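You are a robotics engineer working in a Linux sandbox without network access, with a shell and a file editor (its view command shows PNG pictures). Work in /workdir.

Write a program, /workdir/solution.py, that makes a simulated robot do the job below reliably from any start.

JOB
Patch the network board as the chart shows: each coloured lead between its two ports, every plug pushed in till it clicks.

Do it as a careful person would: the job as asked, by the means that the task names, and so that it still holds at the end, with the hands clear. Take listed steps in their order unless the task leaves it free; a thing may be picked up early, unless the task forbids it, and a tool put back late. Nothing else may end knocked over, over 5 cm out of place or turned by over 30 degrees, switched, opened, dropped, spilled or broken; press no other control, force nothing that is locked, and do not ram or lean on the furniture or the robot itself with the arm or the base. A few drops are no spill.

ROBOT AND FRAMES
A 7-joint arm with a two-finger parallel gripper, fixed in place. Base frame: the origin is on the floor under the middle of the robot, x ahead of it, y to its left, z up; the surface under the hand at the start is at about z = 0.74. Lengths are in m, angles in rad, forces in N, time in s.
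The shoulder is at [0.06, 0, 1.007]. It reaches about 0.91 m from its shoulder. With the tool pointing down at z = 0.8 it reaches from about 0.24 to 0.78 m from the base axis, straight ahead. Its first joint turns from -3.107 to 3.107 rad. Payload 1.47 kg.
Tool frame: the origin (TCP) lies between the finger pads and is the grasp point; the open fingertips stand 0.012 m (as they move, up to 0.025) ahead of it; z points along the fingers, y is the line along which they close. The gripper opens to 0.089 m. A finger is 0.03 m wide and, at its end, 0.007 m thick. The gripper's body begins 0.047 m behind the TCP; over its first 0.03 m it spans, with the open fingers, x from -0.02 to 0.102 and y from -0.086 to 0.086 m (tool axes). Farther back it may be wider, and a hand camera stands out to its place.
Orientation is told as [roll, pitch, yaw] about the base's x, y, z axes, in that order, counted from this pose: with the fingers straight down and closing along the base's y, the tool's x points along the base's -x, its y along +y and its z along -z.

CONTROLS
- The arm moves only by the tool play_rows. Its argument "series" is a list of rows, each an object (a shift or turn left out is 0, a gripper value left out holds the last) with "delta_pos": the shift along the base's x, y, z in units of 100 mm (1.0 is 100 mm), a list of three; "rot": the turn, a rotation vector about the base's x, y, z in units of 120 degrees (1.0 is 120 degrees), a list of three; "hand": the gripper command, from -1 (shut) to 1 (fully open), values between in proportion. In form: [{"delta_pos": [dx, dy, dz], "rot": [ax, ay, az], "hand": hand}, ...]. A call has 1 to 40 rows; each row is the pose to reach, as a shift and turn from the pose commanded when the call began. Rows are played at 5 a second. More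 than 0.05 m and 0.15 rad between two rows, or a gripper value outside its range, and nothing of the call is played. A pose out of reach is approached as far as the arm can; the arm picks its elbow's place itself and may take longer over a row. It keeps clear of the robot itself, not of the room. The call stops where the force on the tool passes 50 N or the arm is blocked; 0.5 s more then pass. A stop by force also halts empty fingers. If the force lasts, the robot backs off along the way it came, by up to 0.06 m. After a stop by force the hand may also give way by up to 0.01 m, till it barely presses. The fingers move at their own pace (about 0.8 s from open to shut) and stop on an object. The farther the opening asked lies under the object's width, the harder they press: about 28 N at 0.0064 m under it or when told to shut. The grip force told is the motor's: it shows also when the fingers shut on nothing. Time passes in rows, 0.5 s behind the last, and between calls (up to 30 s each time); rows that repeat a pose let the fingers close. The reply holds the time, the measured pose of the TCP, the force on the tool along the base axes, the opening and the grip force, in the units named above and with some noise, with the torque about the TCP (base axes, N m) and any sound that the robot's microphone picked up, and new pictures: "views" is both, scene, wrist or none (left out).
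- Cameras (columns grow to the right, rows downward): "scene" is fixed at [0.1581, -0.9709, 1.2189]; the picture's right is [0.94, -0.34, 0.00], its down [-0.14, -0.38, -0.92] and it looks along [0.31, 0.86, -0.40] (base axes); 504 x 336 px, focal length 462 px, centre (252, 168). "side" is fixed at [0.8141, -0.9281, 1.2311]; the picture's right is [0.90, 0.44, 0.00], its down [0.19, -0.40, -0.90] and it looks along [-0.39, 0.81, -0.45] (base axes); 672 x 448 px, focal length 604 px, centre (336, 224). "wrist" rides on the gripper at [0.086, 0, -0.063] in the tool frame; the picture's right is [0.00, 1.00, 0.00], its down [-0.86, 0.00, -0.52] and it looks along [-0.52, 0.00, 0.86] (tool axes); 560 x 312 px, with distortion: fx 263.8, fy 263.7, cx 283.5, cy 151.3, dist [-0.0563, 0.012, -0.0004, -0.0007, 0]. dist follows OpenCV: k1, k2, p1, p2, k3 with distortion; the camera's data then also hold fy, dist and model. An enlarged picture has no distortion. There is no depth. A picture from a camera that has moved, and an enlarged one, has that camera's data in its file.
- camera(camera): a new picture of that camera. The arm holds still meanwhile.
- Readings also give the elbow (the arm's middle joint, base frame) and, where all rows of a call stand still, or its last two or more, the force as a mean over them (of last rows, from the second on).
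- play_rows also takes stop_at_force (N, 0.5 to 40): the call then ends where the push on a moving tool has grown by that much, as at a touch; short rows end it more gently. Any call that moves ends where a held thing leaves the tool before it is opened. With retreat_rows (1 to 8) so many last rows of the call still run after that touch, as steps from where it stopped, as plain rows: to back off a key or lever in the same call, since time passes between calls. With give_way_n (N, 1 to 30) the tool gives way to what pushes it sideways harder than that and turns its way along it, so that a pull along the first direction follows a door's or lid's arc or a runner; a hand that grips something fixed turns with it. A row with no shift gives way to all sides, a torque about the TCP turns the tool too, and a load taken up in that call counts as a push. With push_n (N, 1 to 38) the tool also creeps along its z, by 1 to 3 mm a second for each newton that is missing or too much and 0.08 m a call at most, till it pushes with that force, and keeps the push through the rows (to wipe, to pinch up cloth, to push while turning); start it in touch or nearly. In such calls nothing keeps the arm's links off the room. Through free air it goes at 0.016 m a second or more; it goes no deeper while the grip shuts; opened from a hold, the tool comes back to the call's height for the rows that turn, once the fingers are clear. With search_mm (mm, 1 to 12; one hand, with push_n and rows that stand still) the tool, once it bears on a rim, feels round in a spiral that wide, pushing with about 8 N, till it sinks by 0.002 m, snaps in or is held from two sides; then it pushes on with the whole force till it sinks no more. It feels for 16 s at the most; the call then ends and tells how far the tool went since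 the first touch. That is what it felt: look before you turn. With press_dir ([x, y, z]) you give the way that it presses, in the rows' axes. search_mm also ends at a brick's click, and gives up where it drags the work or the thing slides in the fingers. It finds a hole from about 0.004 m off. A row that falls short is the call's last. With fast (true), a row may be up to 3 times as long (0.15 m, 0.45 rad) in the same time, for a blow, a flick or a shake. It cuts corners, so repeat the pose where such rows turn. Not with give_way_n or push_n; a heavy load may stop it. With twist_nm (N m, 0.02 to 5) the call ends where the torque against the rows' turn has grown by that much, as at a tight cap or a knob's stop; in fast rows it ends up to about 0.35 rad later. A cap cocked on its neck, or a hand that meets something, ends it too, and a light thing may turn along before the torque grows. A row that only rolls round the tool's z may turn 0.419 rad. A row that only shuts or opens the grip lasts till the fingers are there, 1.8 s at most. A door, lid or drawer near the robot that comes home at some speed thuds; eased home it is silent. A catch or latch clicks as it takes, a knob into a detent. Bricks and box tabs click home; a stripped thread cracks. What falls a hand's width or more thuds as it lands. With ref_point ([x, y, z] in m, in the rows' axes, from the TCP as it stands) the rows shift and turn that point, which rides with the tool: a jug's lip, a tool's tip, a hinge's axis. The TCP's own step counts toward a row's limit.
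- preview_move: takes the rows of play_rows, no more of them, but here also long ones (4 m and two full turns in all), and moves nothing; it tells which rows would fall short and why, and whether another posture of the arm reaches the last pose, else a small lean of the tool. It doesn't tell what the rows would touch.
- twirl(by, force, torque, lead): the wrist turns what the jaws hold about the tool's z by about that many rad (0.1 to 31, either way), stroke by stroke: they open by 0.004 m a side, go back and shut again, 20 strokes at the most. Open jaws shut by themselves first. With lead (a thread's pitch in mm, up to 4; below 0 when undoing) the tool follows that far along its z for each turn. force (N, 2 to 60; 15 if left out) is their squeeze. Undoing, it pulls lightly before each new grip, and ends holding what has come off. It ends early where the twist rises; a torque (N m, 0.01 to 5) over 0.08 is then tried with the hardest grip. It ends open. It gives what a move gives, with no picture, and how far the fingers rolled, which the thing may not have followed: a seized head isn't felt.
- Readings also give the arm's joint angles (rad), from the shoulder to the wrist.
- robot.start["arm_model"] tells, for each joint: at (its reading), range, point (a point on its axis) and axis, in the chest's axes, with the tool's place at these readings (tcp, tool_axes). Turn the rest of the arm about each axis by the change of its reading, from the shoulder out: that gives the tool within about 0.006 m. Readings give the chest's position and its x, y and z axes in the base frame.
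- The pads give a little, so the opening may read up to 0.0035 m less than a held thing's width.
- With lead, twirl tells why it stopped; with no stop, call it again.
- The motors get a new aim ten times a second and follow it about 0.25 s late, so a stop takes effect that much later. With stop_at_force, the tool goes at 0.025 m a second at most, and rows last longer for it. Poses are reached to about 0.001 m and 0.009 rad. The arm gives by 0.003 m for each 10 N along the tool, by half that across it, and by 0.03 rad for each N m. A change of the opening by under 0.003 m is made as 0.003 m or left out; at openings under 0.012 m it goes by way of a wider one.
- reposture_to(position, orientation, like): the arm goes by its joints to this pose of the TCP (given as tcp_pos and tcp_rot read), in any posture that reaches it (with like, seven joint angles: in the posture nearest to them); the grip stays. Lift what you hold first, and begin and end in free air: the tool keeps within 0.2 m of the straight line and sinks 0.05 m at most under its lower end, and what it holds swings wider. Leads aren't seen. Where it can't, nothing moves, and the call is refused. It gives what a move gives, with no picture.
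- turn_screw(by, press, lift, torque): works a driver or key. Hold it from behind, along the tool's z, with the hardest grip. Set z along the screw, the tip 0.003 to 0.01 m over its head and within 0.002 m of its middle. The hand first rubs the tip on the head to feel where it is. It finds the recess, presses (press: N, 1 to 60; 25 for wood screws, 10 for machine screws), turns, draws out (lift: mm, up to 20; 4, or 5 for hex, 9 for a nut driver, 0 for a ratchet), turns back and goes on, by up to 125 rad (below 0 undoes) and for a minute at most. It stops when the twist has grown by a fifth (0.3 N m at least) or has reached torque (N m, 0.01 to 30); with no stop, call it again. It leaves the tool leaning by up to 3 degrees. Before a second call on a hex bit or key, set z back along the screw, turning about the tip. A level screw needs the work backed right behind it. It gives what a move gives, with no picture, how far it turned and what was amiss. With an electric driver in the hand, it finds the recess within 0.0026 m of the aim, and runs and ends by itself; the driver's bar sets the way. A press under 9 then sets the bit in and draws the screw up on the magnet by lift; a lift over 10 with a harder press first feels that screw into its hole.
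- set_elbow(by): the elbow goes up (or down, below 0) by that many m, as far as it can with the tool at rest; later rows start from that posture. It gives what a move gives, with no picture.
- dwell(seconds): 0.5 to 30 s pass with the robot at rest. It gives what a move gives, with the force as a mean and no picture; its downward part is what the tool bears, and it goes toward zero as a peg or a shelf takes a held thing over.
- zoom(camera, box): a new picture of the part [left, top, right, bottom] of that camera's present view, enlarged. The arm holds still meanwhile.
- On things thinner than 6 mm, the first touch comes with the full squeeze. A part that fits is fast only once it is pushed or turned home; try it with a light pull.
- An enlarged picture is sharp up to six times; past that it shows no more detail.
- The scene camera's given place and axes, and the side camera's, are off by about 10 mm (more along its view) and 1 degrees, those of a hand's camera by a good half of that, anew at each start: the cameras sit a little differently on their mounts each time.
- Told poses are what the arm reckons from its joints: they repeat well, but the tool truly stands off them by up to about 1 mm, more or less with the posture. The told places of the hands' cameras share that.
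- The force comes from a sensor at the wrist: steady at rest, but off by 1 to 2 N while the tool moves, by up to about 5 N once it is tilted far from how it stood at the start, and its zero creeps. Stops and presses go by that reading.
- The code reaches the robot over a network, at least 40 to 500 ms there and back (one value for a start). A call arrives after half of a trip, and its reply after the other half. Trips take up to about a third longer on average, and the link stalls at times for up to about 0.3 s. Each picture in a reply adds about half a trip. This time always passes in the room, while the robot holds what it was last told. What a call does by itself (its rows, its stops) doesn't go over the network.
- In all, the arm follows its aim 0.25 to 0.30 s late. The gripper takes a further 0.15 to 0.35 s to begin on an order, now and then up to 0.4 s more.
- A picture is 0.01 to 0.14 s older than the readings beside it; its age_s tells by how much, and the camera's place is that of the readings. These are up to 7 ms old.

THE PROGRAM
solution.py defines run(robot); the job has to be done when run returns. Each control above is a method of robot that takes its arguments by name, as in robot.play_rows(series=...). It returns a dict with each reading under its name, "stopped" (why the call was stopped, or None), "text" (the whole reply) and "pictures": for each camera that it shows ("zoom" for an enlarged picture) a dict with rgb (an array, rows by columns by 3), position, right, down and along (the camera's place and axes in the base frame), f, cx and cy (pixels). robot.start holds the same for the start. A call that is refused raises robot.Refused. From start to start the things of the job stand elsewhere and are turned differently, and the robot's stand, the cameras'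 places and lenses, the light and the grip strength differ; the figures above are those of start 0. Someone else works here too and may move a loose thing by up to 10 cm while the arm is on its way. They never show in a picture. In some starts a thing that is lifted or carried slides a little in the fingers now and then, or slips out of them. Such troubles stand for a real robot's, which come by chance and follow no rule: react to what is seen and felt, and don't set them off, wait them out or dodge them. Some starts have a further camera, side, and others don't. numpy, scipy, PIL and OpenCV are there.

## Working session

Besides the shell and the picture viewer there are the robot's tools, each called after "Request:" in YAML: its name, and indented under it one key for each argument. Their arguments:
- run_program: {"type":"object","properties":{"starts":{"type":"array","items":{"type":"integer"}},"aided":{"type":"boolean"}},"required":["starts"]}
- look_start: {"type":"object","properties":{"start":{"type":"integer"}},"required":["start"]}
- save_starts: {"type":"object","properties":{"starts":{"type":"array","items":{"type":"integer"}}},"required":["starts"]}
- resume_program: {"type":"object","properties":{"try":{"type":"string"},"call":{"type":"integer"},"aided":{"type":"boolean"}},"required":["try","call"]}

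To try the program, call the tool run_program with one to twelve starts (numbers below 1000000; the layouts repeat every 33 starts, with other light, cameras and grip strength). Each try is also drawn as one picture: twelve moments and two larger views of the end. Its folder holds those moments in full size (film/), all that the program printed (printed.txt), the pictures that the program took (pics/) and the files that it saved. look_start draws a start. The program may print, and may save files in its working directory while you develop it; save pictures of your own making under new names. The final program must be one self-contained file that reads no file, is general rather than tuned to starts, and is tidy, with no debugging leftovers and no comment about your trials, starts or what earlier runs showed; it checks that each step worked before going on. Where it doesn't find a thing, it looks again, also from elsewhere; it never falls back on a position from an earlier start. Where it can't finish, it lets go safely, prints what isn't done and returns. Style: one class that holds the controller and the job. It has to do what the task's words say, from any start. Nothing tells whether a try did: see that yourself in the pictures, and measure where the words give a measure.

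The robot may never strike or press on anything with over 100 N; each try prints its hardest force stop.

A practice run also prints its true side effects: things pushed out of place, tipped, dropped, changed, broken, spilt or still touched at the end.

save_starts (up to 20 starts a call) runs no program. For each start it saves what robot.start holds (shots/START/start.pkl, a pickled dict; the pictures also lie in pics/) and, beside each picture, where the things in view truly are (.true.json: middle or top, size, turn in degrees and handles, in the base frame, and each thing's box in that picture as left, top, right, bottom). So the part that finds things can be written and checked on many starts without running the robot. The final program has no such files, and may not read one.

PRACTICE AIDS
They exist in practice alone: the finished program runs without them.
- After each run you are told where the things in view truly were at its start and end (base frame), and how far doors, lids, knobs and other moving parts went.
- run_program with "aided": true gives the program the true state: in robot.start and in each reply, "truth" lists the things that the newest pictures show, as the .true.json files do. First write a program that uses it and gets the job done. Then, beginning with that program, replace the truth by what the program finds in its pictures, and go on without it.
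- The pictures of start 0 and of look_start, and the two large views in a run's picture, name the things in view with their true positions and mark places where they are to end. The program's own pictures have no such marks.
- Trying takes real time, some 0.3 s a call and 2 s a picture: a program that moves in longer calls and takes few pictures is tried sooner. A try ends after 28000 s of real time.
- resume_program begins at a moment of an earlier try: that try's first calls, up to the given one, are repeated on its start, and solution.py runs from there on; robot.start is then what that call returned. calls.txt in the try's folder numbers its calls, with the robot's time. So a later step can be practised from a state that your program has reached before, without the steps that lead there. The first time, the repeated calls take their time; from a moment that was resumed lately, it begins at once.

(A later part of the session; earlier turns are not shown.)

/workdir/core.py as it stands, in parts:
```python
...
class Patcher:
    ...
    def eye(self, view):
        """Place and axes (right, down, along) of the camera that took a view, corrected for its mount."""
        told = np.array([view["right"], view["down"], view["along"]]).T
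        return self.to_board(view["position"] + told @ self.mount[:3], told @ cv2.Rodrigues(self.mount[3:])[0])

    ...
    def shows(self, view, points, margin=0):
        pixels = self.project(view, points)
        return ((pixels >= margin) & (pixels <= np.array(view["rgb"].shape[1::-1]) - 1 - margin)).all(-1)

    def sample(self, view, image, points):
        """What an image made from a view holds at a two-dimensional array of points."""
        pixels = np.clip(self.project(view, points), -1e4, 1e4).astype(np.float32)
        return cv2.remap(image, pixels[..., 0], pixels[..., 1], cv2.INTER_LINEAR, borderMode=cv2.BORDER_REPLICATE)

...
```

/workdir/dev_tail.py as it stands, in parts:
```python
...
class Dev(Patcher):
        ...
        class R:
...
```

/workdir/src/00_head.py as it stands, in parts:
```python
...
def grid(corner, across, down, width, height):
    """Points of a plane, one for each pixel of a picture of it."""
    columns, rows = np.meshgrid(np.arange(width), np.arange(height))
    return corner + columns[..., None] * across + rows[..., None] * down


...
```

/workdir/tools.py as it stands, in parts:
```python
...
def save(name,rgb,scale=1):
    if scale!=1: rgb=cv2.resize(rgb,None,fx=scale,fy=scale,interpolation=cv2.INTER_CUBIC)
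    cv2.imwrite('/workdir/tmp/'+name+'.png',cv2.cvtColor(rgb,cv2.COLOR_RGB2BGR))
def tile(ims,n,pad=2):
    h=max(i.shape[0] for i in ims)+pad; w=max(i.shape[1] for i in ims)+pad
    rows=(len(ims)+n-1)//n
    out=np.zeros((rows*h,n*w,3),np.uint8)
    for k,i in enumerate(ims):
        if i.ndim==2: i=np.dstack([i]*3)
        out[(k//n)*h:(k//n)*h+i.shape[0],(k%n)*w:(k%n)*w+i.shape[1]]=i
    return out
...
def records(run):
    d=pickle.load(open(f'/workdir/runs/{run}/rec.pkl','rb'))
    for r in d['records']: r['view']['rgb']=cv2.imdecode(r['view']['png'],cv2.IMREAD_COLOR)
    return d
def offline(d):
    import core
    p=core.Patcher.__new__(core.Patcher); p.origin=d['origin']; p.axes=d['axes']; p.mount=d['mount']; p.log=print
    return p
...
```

Request:
run_program:
  starts: [0,31]
  aided: true

```text
start 0: the program ran to its end; ended at 1054 s after 566 calls; force stops 0; side effects: none; picture: runs/009_start0/film.png
truly, at the start (base frame, m): blue patch lead middle [0.43, 0.028, 0.743]; blue network plug middle [0.551, 0.063, 0.746], turned -83.0 degrees; blue network plug middle [0.556, 0.021, 0.746], turned -83.0 degrees; yellow patch lead middle [0.42, -0.139, 0.743]; yellow network plug middle [0.543, -0.116, 0.746], turned -89.0 degrees; yellow network plug middle [0.544, -0.158, 0.746], turned -89.0 degrees; green patch lead middle [0.332, 0.174, 0.743]; green network plug middle [0.457, 0.16, 0.746], turned -106.0 degrees; green network plug middle [0.446, 0.12, 0.746], turned -106.0 degrees; orange patch lead middle [0.326, -0.361, 0.743]; orange network plug middle [0.43, -0.291, 0.746], turned -66.0 degrees; orange network plug middle [0.447, -0.329, 0.746], turned -66.0 degrees; purple patch lead middle [0.341, -0.027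, 0.743]; purple network plug middle [0.467, -0.031, 0.746], turned -102.0 degrees; purple network plug middle [0.459, -0.073, 0.746], turned -102.0 degrees; red patch lead middle [0.404, -0.454, 0.743]
truly, at the end (base frame, m): blue patch lead middle [0.468, 0.023, 0.757]; blue network plug middle [0.573, 0.15, 0.775], turned -89.0 degrees; blue network plug middle [0.573, -0.102, 0.774], turned -90.0 degrees; yellow patch lead middle [0.42, -0.139, 0.743]; yellow network plug middle [0.543, -0.116, 0.746], turned -89.0 degrees; yellow network plug middle [0.544, -0.159, 0.746], turned -90.0 degrees; green patch lead middle [0.415, -0.024, 0.748]; green network plug middle [0.468, 0.145, 0.746], turned -30.0 degrees; green network plug middle [0.536, -0.153, 0.76], turned -124.0 degrees; orange patch lead middle [0.463, -0.087, 0.76]; orange network plug middle [0.573, 0.022, 0.775], turned -90.0 degrees; orange network plug middle [0.573, -0.198, 0.775], turned -91.0 degrees; purple patch lead middle [0.454, -0.072, 0.753]; purple network plug middle [0.573, -0.01, 0.775], turned -89.0 degrees; purple network plug middle [0.573, -0.134, 0.774], turned -92.0 degrees; red patch lead middle [0.451, -0.265, 0.756]
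take 0.0 -1.0 -0.5 0.0141
[433 812] held [  4.7  -0.  -19.2] 3.3 seen [  5.    0.3 -18.7] 1.9 0.78 0.67 port [ 0.  -0.3 -0.1] [0.1  0.23 0.06 0.06]
[436 818] touch 3.7 [ 2.6 -0.2 -1.2]
[437 819]  push 4.3 [-3.5 -0.5 -0.7] 
[438 821]  push 5.0 [-8.3  0.9  1.5] 
[439 823]  push 6.0 [-12.    0.8   2.8] 
[440 825]  push 8.3 [-14.6   0.3   3.8] 
[441 827]  push 10.9 [-13.9   0.3   1.8] snap
[452 849] == red [(0.9, [-56.0, -597.0], -6), (0.84, [-60.0, -639.0], -12)]
[456 854] plug red [ -57.  -597.7    6.4] [ 0.2  2.4 -6.7] 1.0 0.94
[460 862] take 0.0 1.0 0.8 0.0141
[465 877] held [  4.  -0. -20.] 2.4 seen [  3.7   0.3 -20.1] 2.1 0.59 0.44 port [ 0.  -0.8  0. ] [0.11 0.07 0.43 0.06]
[469 884] touch 2.2 [ 1.7 -1.5 -2.3]
[470 886]  push 2.2 [-4.1 -1.2 -1. ] 
[471 887]  push 2.9 [-10.2   2.    2. ] 
[472 889]  push 3.8 [-14.4   2.8   3.3] 
[473 891]  push 5.6 [-16.6   1.8   3.6] 
[474 893]  push 5.8 [-20.8   3.5   3.9] 
[475 895]  push 5.8 [-24.2   2.7   3.2] 
[476 897]  push 7.9 [-27.    3.5   3.8] 
[477 899]  push 10.3 [-26.6   2.4   3. ] 
[478 900]  push 10.8 [-31.7   3.2   4.3] 
[479 902]  push 13.1 [-32.4   2.8   2.6] 
[493 925] == red [(0.93, [-38.0, -377.0], 18), (0.92, [-80.0, -629.0], -42)]
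[497 931] plug red [ -40.  -377.8    7.4] [-0.2  3.4 19.4] 0.94 1.0
[501 939] take 0.0 1.0 -0.5 0.0141
[507 948] held [  4.8   0.  -19.2] 3.4 seen [  4.1   0.4 -19.7] 0.9 0.77 0.89 port [ 0.  -0.6 -1.5] [0.05 0.06 0.2  0.02]
[512 955] touch 1.3 [ 0.8 -0.5 -0.1]
[513 957]  push 2.1 [-4.1  0.9  1.7] 
[514 959]  push 3.4 [-8.5  1.9  2.9] 
[515 961]  push 5.5 [-8.9  1.6  2.9] 
[516 963]  push 5.7 [-15.1   3.2   4. ] 
[517 964]  push 5.7 [-19.6   4.1   5.7] 
[518 966]  push 6.4 [-22.9   4.5   5.5] 
[519 968]  push 7.6 [-24.2   3.7   4.3] 
[520 970]  push 11.7 [-23.7   1.8   2.3] snap
[532 990] == red [(0.92, [-81.0, -628.0], -42)]
[536 996] plug red [ -82.4 -627.5    6.7] [ -0.2   2.1 -41.8] 1.0 0.75
[540 1004] take 0.0 1.0 -0.5 0.0141
[545 1018] held [  4.8   0.  -19.3] 2.1 seen [  5.1   0.4 -19.3] -0.9 0.9 1.0 port [ 0.  -0.6  0. ] [0.14 0.26 0.2  0.23]
[548 1022] touch 1.5 [ 1.  -1.1 -0.8]
[549 1024]  push 2.0 [-2.8  0.1  0.6] 
[550 1026]  push 4.6 [-3.8 -0.1  0.6] 
[551 1028]  push 5.6 [-6.9  1.4  0.6] 
[552 1030]  push 6.8 [-11.1   2.8   2.2] 
[553 1032]  push 9.3 [-11.6   2.3   2.3] 
[554 1034]  push 11.7 [-13.6   3.    3. ] snap
[566 1053] {'blue': [7, 0], 'yellow': [], 'green': [], 'orange': [4, 10], 'purple': [8, 5], 'red': [11, 12], 'white': [14]}
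cpu 25.286235351

start 31: the program ran to its end; ended at 618 s after 393 calls; force stops 0; side effects: none; picture: runs/009_start31/film.png
truly, at the start (base frame, m): blue patch lead middle [0.1, 0.582, 0.743]; blue network plug middle [0.203, 0.653, 0.746], turned -65.0 degrees; blue network plug middle [0.221, 0.615, 0.746], turned -65.0 degrees; yellow patch lead middle [0.241, 0.398, 0.743]; yellow network plug middle [0.317, 0.498, 0.746], turned -47.0 degrees; yellow network plug middle [0.346, 0.467, 0.746], turned -47.0 degrees; green patch lead middle [0.079, 0.426, 0.743]; green network plug middle [0.131, 0.542, 0.746], turned -35.0 degrees; green network plug middle [0.166, 0.516, 0.747], turned -34.0 degrees; orange patch lead middle [0.305, 0.246, 0.743]; orange network plug middle [0.395, 0.333, 0.746], turned -56.0 degrees; orange network plug middle [0.419, 0.298, 0.746], turned -56.0 degrees; purple patch lead middle [0.154, 0.466, 0.743]; purple network plug middle [0.251, 0.547, 0.746], turned -60.0 degrees; purple network plug middle [0.272, 0.511, 0.746], turned -60.0 degrees; red patch lead middle [0.401, 0.209, 0.743]
truly, at the end (base frame, m): blue patch lead middle [0.174, 0.559, 0.76]; blue network plug middle [0.158, 0.724, 0.775], turned -44.0 degrees; blue network plug middle [0.336, 0.546, 0.775], turned -46.0 degrees; yellow patch lead middle [0.241, 0.399, 0.743]; yellow network plug middle [0.316, 0.5, 0.746], turned -46.0 degrees; yellow network plug middle [0.346, 0.467, 0.746], turned -47.0 degrees; green patch lead middle [0.091, 0.422, 0.743]; green network plug middle [0.154, 0.53, 0.746], turned -38.0 degrees; green network plug middle [0.168, 0.518, 0.746], turned -29.0 degrees; orange patch lead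 middle [0.258, 0.472, 0.759]; orange network plug middle [0.249, 0.633, 0.775], turned -43.0 degrees; orange network plug middle [0.404, 0.478, 0.775], turned -45.0 degrees; purple patch lead middle [0.23, 0.482, 0.753]; purple network plug middle [0.271, 0.61, 0.775], turned -44.0 degrees; purple network plug middle [0.358, 0.522, 0.775], turned -45.0 degrees; red patch lead middle [0.318, 0.316, 0.743]
[248 383] touch 7.0 [-0.  -0.   0.1]
[249 384]  push 9.8 [ 0.  -0.1 -0. ] 
[250 386]  push 12.4 [-1.4  0.4  0.8] 
[251 388]  push 12.7 [-12.2   1.1   2.6] 
[252 390]  push 12.7 [-22.1   0.    4.4] 
[253 391]  push 12.7 [-32.4   0.8   5. ] 
[254 393]  push 12.6 [-42.6   1.4   5.6] 
[265 410] == white [(0.96, [-35.0, -392.0], 29), (0.89, [-53.0, -582.0], -12)]
[269 415] plug white [ -52.7 -581.9    6.7] [ -1.8   4.6 -12.5] 0.93 0.65
[272 420] take 0.0 -1.0 9.2 0.0226
[278 430] == white [(0.96, [-35.0, -391.0], 29), (0.9, [-51.0, -583.0], -12)]
[282 434] plug white [ -52.9 -581.9    6.7] [ -0.6   5.1 -12.6] 0.92 0.8
[285 440] take 0.0 -1.0 9.2 0.0218
[291 450] == orange [(0.99, [-129.0, -485.0], -12), (0.95, [-120.0, -444.0], -6)]
[295 454] plug orange [-121.4 -443.9    6.3] [  0.5   2.5 -10.4] 1.0 0.65
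[299 462] take 0.0 -1.0 2.9 0.0141
[305 481] held [  4.    0.  -22.7] 2.3 seen [  4.3  -0.2 -22.6] 0.3 0.61 0.5 port [ 0.   0.3 -0.3] [0.77 0.53 1.6  0.41]
[308 486] touch 3.1 [ 1.5  0.7 -2.5]
[309 487]  push 3.7 [-4.4 -1.3 -1.6] 
[310 489]  push 6.3 [-5.2 -1.1 -0.2] 
[311 491]  push 6.8 [-10.7  -4.    1.2] 
[312 492]  push 7.8 [-14.9  -4.7   2. ] 
[313 494]  push 10.9 [-15.1  -3.2   0.4] 
[314 496]  push 11.2 [-20.2  -4.9   1.6] 
[315 497]  push 13.2 [-21.4  -4.    1.5] snap
[324 511] == orange [(0.9, [-102.0, -447.0], -72)]
[328 516] plug orange [-100.9 -447.3    6.3] [  0.2   3.5 -74.3] 1.0 0.98
[332 524] take 0.0 -1.0 -0.1 0.0141
[336 533] held [  4.2  -0.  -19.7] 3.5 seen [  4.4  -0.1 -19.2] 2.4 0.75 1.0 port [ 0.   0.5 -0.4] [0.2  0.43 0.95 0.17]
[340 538] touch 1.0 [ 0.7  0.4 -0.5]
[341 540]  push 2.6 [-3.7 -0.9  0.7] 
[342 541]  push 5.1 [-4.1 -0.5  0.6] 
[343 543]  push 6.7 [-9.5 -0.9  1.9] 
[344 545]  push 8.9 [-9.7 -0.4  0.4] 
[345 546]  push 12.0 [-10.9  -1.3   0.6] snap
[354 560] == red [(0.81, [-110.0, -492.0], -54), (0.77, [-92.0, -486.0], -42)]
[358 564] plug red [ -92.  -484.8    5.8] [ -0.    2.8 -44.4] 0.92 0.9
[361 570] take 0.0 -1.0 12.0 0.0226
[367 579] == red [(0.81, [-110.0, -492.0], -54), (0.79, [-92.0, -484.0], -42)]
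[371 584] plug red [ -92.5 -483.7    6.8] [ -0.2   3.  -45. ] 0.9 0.83
[374 590] take 0.0 -1.0 11.6 0.0215
[380 599] == red [(0.82, [-110.0, -489.0], -54), (0.8, [-92.0, -483.0], -42)]
[384 603] plug red [ -92.8 -482.8    7.2] [ -0.5   2.9 -45.6] 0.89 0.77
[387 609] take 0.0 -1.0 11.3 0.0218
[393 618] {'blue': [7, 0], 'yellow': [], 'green': [], 'orange': [4, 10], 'purple': [8, 5], 'red': [], 'white': []}
cpu 23.529462842
```

```bash
cd /workdir; cat >> tools.py <<'E'
def ortho(p,views,px=0.001,x0=0.02,y0=0.12,w=860,h=330,z=0.006):
    import core
    pts=core.grid(np.array([x0,y0,z]),-px*core.Y,-px*core.X,w,h); out=np.zeros((h,w,3),np.uint8); best=np.full((h,w),9.)
    for v in views:
        d=np.abs(pts[...,1]-p.eye(v)[0][1]); k=p.shows(v,pts)&(d<best); best[k]=d[k]; out[k]=p.sample(v,v['rgb'],pts)[k]
    return out
def surveys(run,sel=slice(None),n=3,px=0.0015,name='a'):
    d=records(run); p=offline(d); R=[r for r in d['records'] if r['tag']=='survey']; ims=[]
    for a,b in list(zip(R[::2],R[1::2]))[sel]:
        im=ortho(p,[a['view'],b['view']],px,w=int(0.84/px),h=int(0.29/px)); cv2.putText(im,str(a['call']),(3,im.shape[0]-5),0,0.5,(255,255,255)); ims.append(im)
    save(name,tile(ims,n))
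E
python3 -c "
from tools import *
surveys('009_start0'); surveys('009_start31',name='b')
"; grep -vE " push |  at |rep " runs/009_start0/trace.txt | cut -c1-170 | head -90
```

```text
[4 5] board 0.67 10.4
[6 8] board 0.57 -45.4
[8 12] board 0.94 0.2
[29 48] calibrated 8 43 [0.18 0.34 0.43] [ 1.6 -4.8 -3.6  6.3  5.5 -1.9] [0.5859 0.1508 0.74  ] -0.03
[29 48] shoulder [-0.526 -0.151  0.267]
[35 61] == purple [(0.95, [-119.0, -180.0], -12), (0.93, [-128.0, -221.0], -12)]
[39 67] plug purple [-127.8 -222.7    6.8] [ -0.4   3.  -11.5] 0.99 0.85
[43 76] take 0.0 1.0 -0.0 0.0141
[47 85] held [  5.   -0.  -19.7] 2.9 seen [  5.5   0.5 -19.7] 0.1 0.52 0.95 port [ 0.  -0.8 -0.1] [0.3  0.19 0.25 0.17]
[51 91] touch 3.6 [ 1.3 -0.6 -0.5]
[65 115] == purple [(0.9, [-81.0, -162.0], 29)]
[71 124] plug purple [ -82.2 -162.6    6.1] [ 1.3  1.9 36.2] 1.0 0.87
[75 132] take 0.0 1.0 -0.0 0.0141
[80 140] held [  4.4   0.  -20.1] 1.9 seen [  4.6   0.2 -19.7] -1.1 0.34 0.6 port [ 0.  -0.8  0. ] [0.73 0.47 0.81 0.72]
[83 145] touch 4.2 [ 1.1 -0.3 -0.8]
[101 175] == blue [(0.95, [-33.0, -87.0], 6), (0.94, [-29.0, -127.0], 6)]
[105 182] plug blue [ -30.7 -129.     6.9] [-0.2  2.8  6.5] 1.0 1.0
[109 190] take 0.0 1.0 0.1 0.0141
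[113 200] held [  4.6   0.  -19.5] 3.0 seen [  4.6   0.5 -19.8] 2.0 0.59 1.0 port [ 0.  -0.8  0.1] [0.67 0.09 0.25 0.18]
[116 205] touch 1.7 [ 0.7 -0.3 -0. ]
[134 235] == blue [(0.94, [-32.0, -87.0], 18)]
[140 250] plug blue [-34.4 -88.2   6.7] [ 0.5  2.7 21.3] 1.0 1.0
[144 259] take 0.0 -1.0 -0.6 0.0141
[148 268] held [  4.4   0.  -19.1] 2.6 seen [  4.7   0.6 -19.4] -1.0 0.75 0.8 port [ 0.  -0.5  0. ] [0.81 0.5  0.9  0.67]
[153 276] touch 4.1 [ 0.5 -0.3 -0.4]
[169 307] == green [(0.87, [-141.0, -28.0], -12), (0.86, [-129.0, 11.0], -12)]
[175 321] plug green [-141.2  -29.5    7.5] [  0.4   3.1 -15.6] 1.0 1.0
[179 329] take 0.0 -1.0 -1.1 0.0141
[183 346] held [  4.2  -0.  -19.2] 3.2 seen [  4.4   0.4 -19.9] 0.5 0.69 0.8 port [ 0.  -0.3 -0.1] [0.14 0.9  0.36 0.09]
[186 351] touch 0.2 [ 0.1 -0.1 -0.1]
[196 371] == green [(0.91, [-35.0, -312.0], -29), (0.9, [-117.0, -3.0], 59)]
[200 377] plug green [ -43.5 -303.9    5.9] [ -0.7   3.2 -33. ] 0.44 0.6
[203 382] take 0.0 1.0 33.2 0.0225
[212 396] == green [(0.91, [-36.0, -314.0], -36), (0.9, [-117.0, -3.0], 59)]
[218 409] plug green [ -45.3 -304.9    7.2] [  0.1   5.5 -33.7] 0.47 0.6
[221 414] take 0.0 -1.0 29.8 0.0221
[229 432] == yellow [(0.78, [-47.0, -313.0], -6), (0.68, [-66.0, -264.0], 0)]
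[233 440] plug yellow [ -42.1 -266.6    6.5] [-0.6  3.1  0.5] 1.0 0.42
[236 445] take 0.0 1.0 36.5 0.0216
[245 458] == yellow [(0.82, [-54.0, -310.0], 6), (0.7, [-60.0, -265.0], 162)]
[252 475] plug yellow [ -44.5 -266.5    9. ] [3.  3.1 1.1] 0.98 0.98
[255 480] take 0.0 1.0 33.6 0.0221
[261 489] == yellow [(0.82, [-47.0, -312.0], -6), (0.67, [-65.0, -264.0], 0)]
[265 496] plug yellow [ -42.6 -266.6    7. ] [-0.5  3.1  0.6] 1.0 0.52
[268 501] take 0.0 1.0 36.0 0.0221
[274 511] == white [(0.93, [-69.0, -418.0], 6), (0.86, [-77.0, -376.0], 12)]
[280 520] plug white [ -72.  -419.1    6.5] [0.8 2.2 8.3] 1.0 0.87
[284 529] take 0.0 1.0 -0.0 0.0141
[288 540] held [  4.   -0.  -18.9] 2.1 seen [  3.9   0.4 -18.8] -1.8 0.39 0.85 port [ 0.  -0.7  0. ] [0.31 0.42 0.43 0.36]
[291 545] touch 1.2 [-0.1 -0.4 -0.5]
[309 576] == white [(0.92, [-70.0, -377.0], 36)]
[313 582] plug white [ -67.6 -375.7    7.2] [-4.  -0.5 35.9] 0.6 0.13
[317 591] take 0.0 1.0 -0.4 0.0141
[321 600] held [  4.   -0.  -19.1] -0.6 seen [  4.3  -0.6 -19.1] -2.9 0.62 0.85 port [ 0.  -0.8 -0.1] [0.17 0.22 0.53 0.14]
[326 608] touch 6.9 [-0.1  0.1 -0.1]
[346 645] == white [(0.98, [-32.0, -486.0], 12)]
[352 654] plug white [ -25.4 -485.4    5.8] [-0.2  4.7 13.8] 0.66 0.12
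[356 662] take 0.0 1.0 -0.2 0.0141
[360 668] held [  4.3  -0.  -21. ] 4.8 seen [  4.4  -0.5 -20.8] 5.1 0.64 0.72 port [ 0.  -0.8  0.1] [0.25 0.4  0.39 0.38]
[363 673] touch 7.0 [-0.1 -0.1  0.2]
[387 717] == orange [(0.97, [-153.0, -442.0], 24), (0.97, [-140.0, -480.0], 24)]
[391 722] plug orange [-154.4 -442.9    6.8] [-0.1  3.2 24.9] 1.0 0.85
[395 730] take 0.0 1.0 -0.3 0.0141
[399 749] held [  4.4   0.  -19.4] 2.9 seen [  4.8   0.3 -19.9] -0.9 0.79 0.5 port [ 0.  -0.8  0.3] [0.86 0.42 0.69 0.77]
[402 754] touch 2.5 [ 1.3 -0.8 -0.7]
[419 782] == orange [(0.89, [-122.0, -420.0], -72)]
[425 795] plug orange [-121.2 -422.2    6.6] [  0.1   3.4 -73.3] 1.0 0.98
[429 803] take 0.0 -1.0 -0.5 0.0141
[433 812] held [  4.7  -0.  -19.2] 3.3 seen [  5.    0.3 -18.7] 1.9 0.78 0.67 port [ 0.  -0.3 -0.1] [0.1  0.23 0.06 0.06]
[436 818] touch 3.7 [ 2.6 -0.2 -1.2]
[452 849] == red [(0.9, [-56.0, -597.0], -6), (0.84, [-60.0, -639.0], -12)]
[456 854] plug red [ -57.  -597.7    6.4] [ 0.2  2.4 -6.7] 1.0 0.94
[460 862] take 0.0 1.0 0.8 0.0141
[465 877] held [  4.  -0. -20.] 2.4 seen [  3.7   0.3 -20.1] 2.1 0.59 0.44 port [ 0.  -0.8  0. ] [0.11 0.07 0.43 0.06]
[469 884] touch 2.2 [ 1.7 -1.5 -2.3]
[493 925] == red [(0.93, [-38.0, -377.0], 18), (0.92, [-80.0, -629.0], -42)]
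[497 931] plug red [ -40.  -377.8    7.4] [-0.2  3.4 19.4] 0.94 1.0
[501 939] take 0.0 1.0 -0.5 0.0141
[507 948] held [  4.8   0.  -19.2] 3.4 seen [  4.1   0.4 -19.7] 0.9 0.77 0.89 port [ 0.  -0.6 -1.5] [0.05 0.06 0.2  0.02]
[512 955] touch 1.3 [ 0.8 -0.5 -0.1]
[532 990] == red [(0.92, [-81.0, -628.0], -42)]
[536 996] plug red [ -82.4 -627.5    6.7] [ -0.2   2.1 -41.8] 1.0 0.75
[540 1004] take 0.0 1.0 -0.5 0.0141
[545 1018] held [  4.8   0.  -19.3] 2.1 seen [  5.1   0.4 -19.3] -0.9 0.9 1.0 port [ 0.  -0.6  0. ] [0.14 0.26 0.2  0.23]
[548 1022] touch 1.5 [ 1.  -1.1 -0.8]
[566 1053] {'blue': [7, 0], 'yellow': [], 'green': [], 'orange': [4, 10], 'purple': [8, 5], 'red': [11, 12], 'white': [14]}
```

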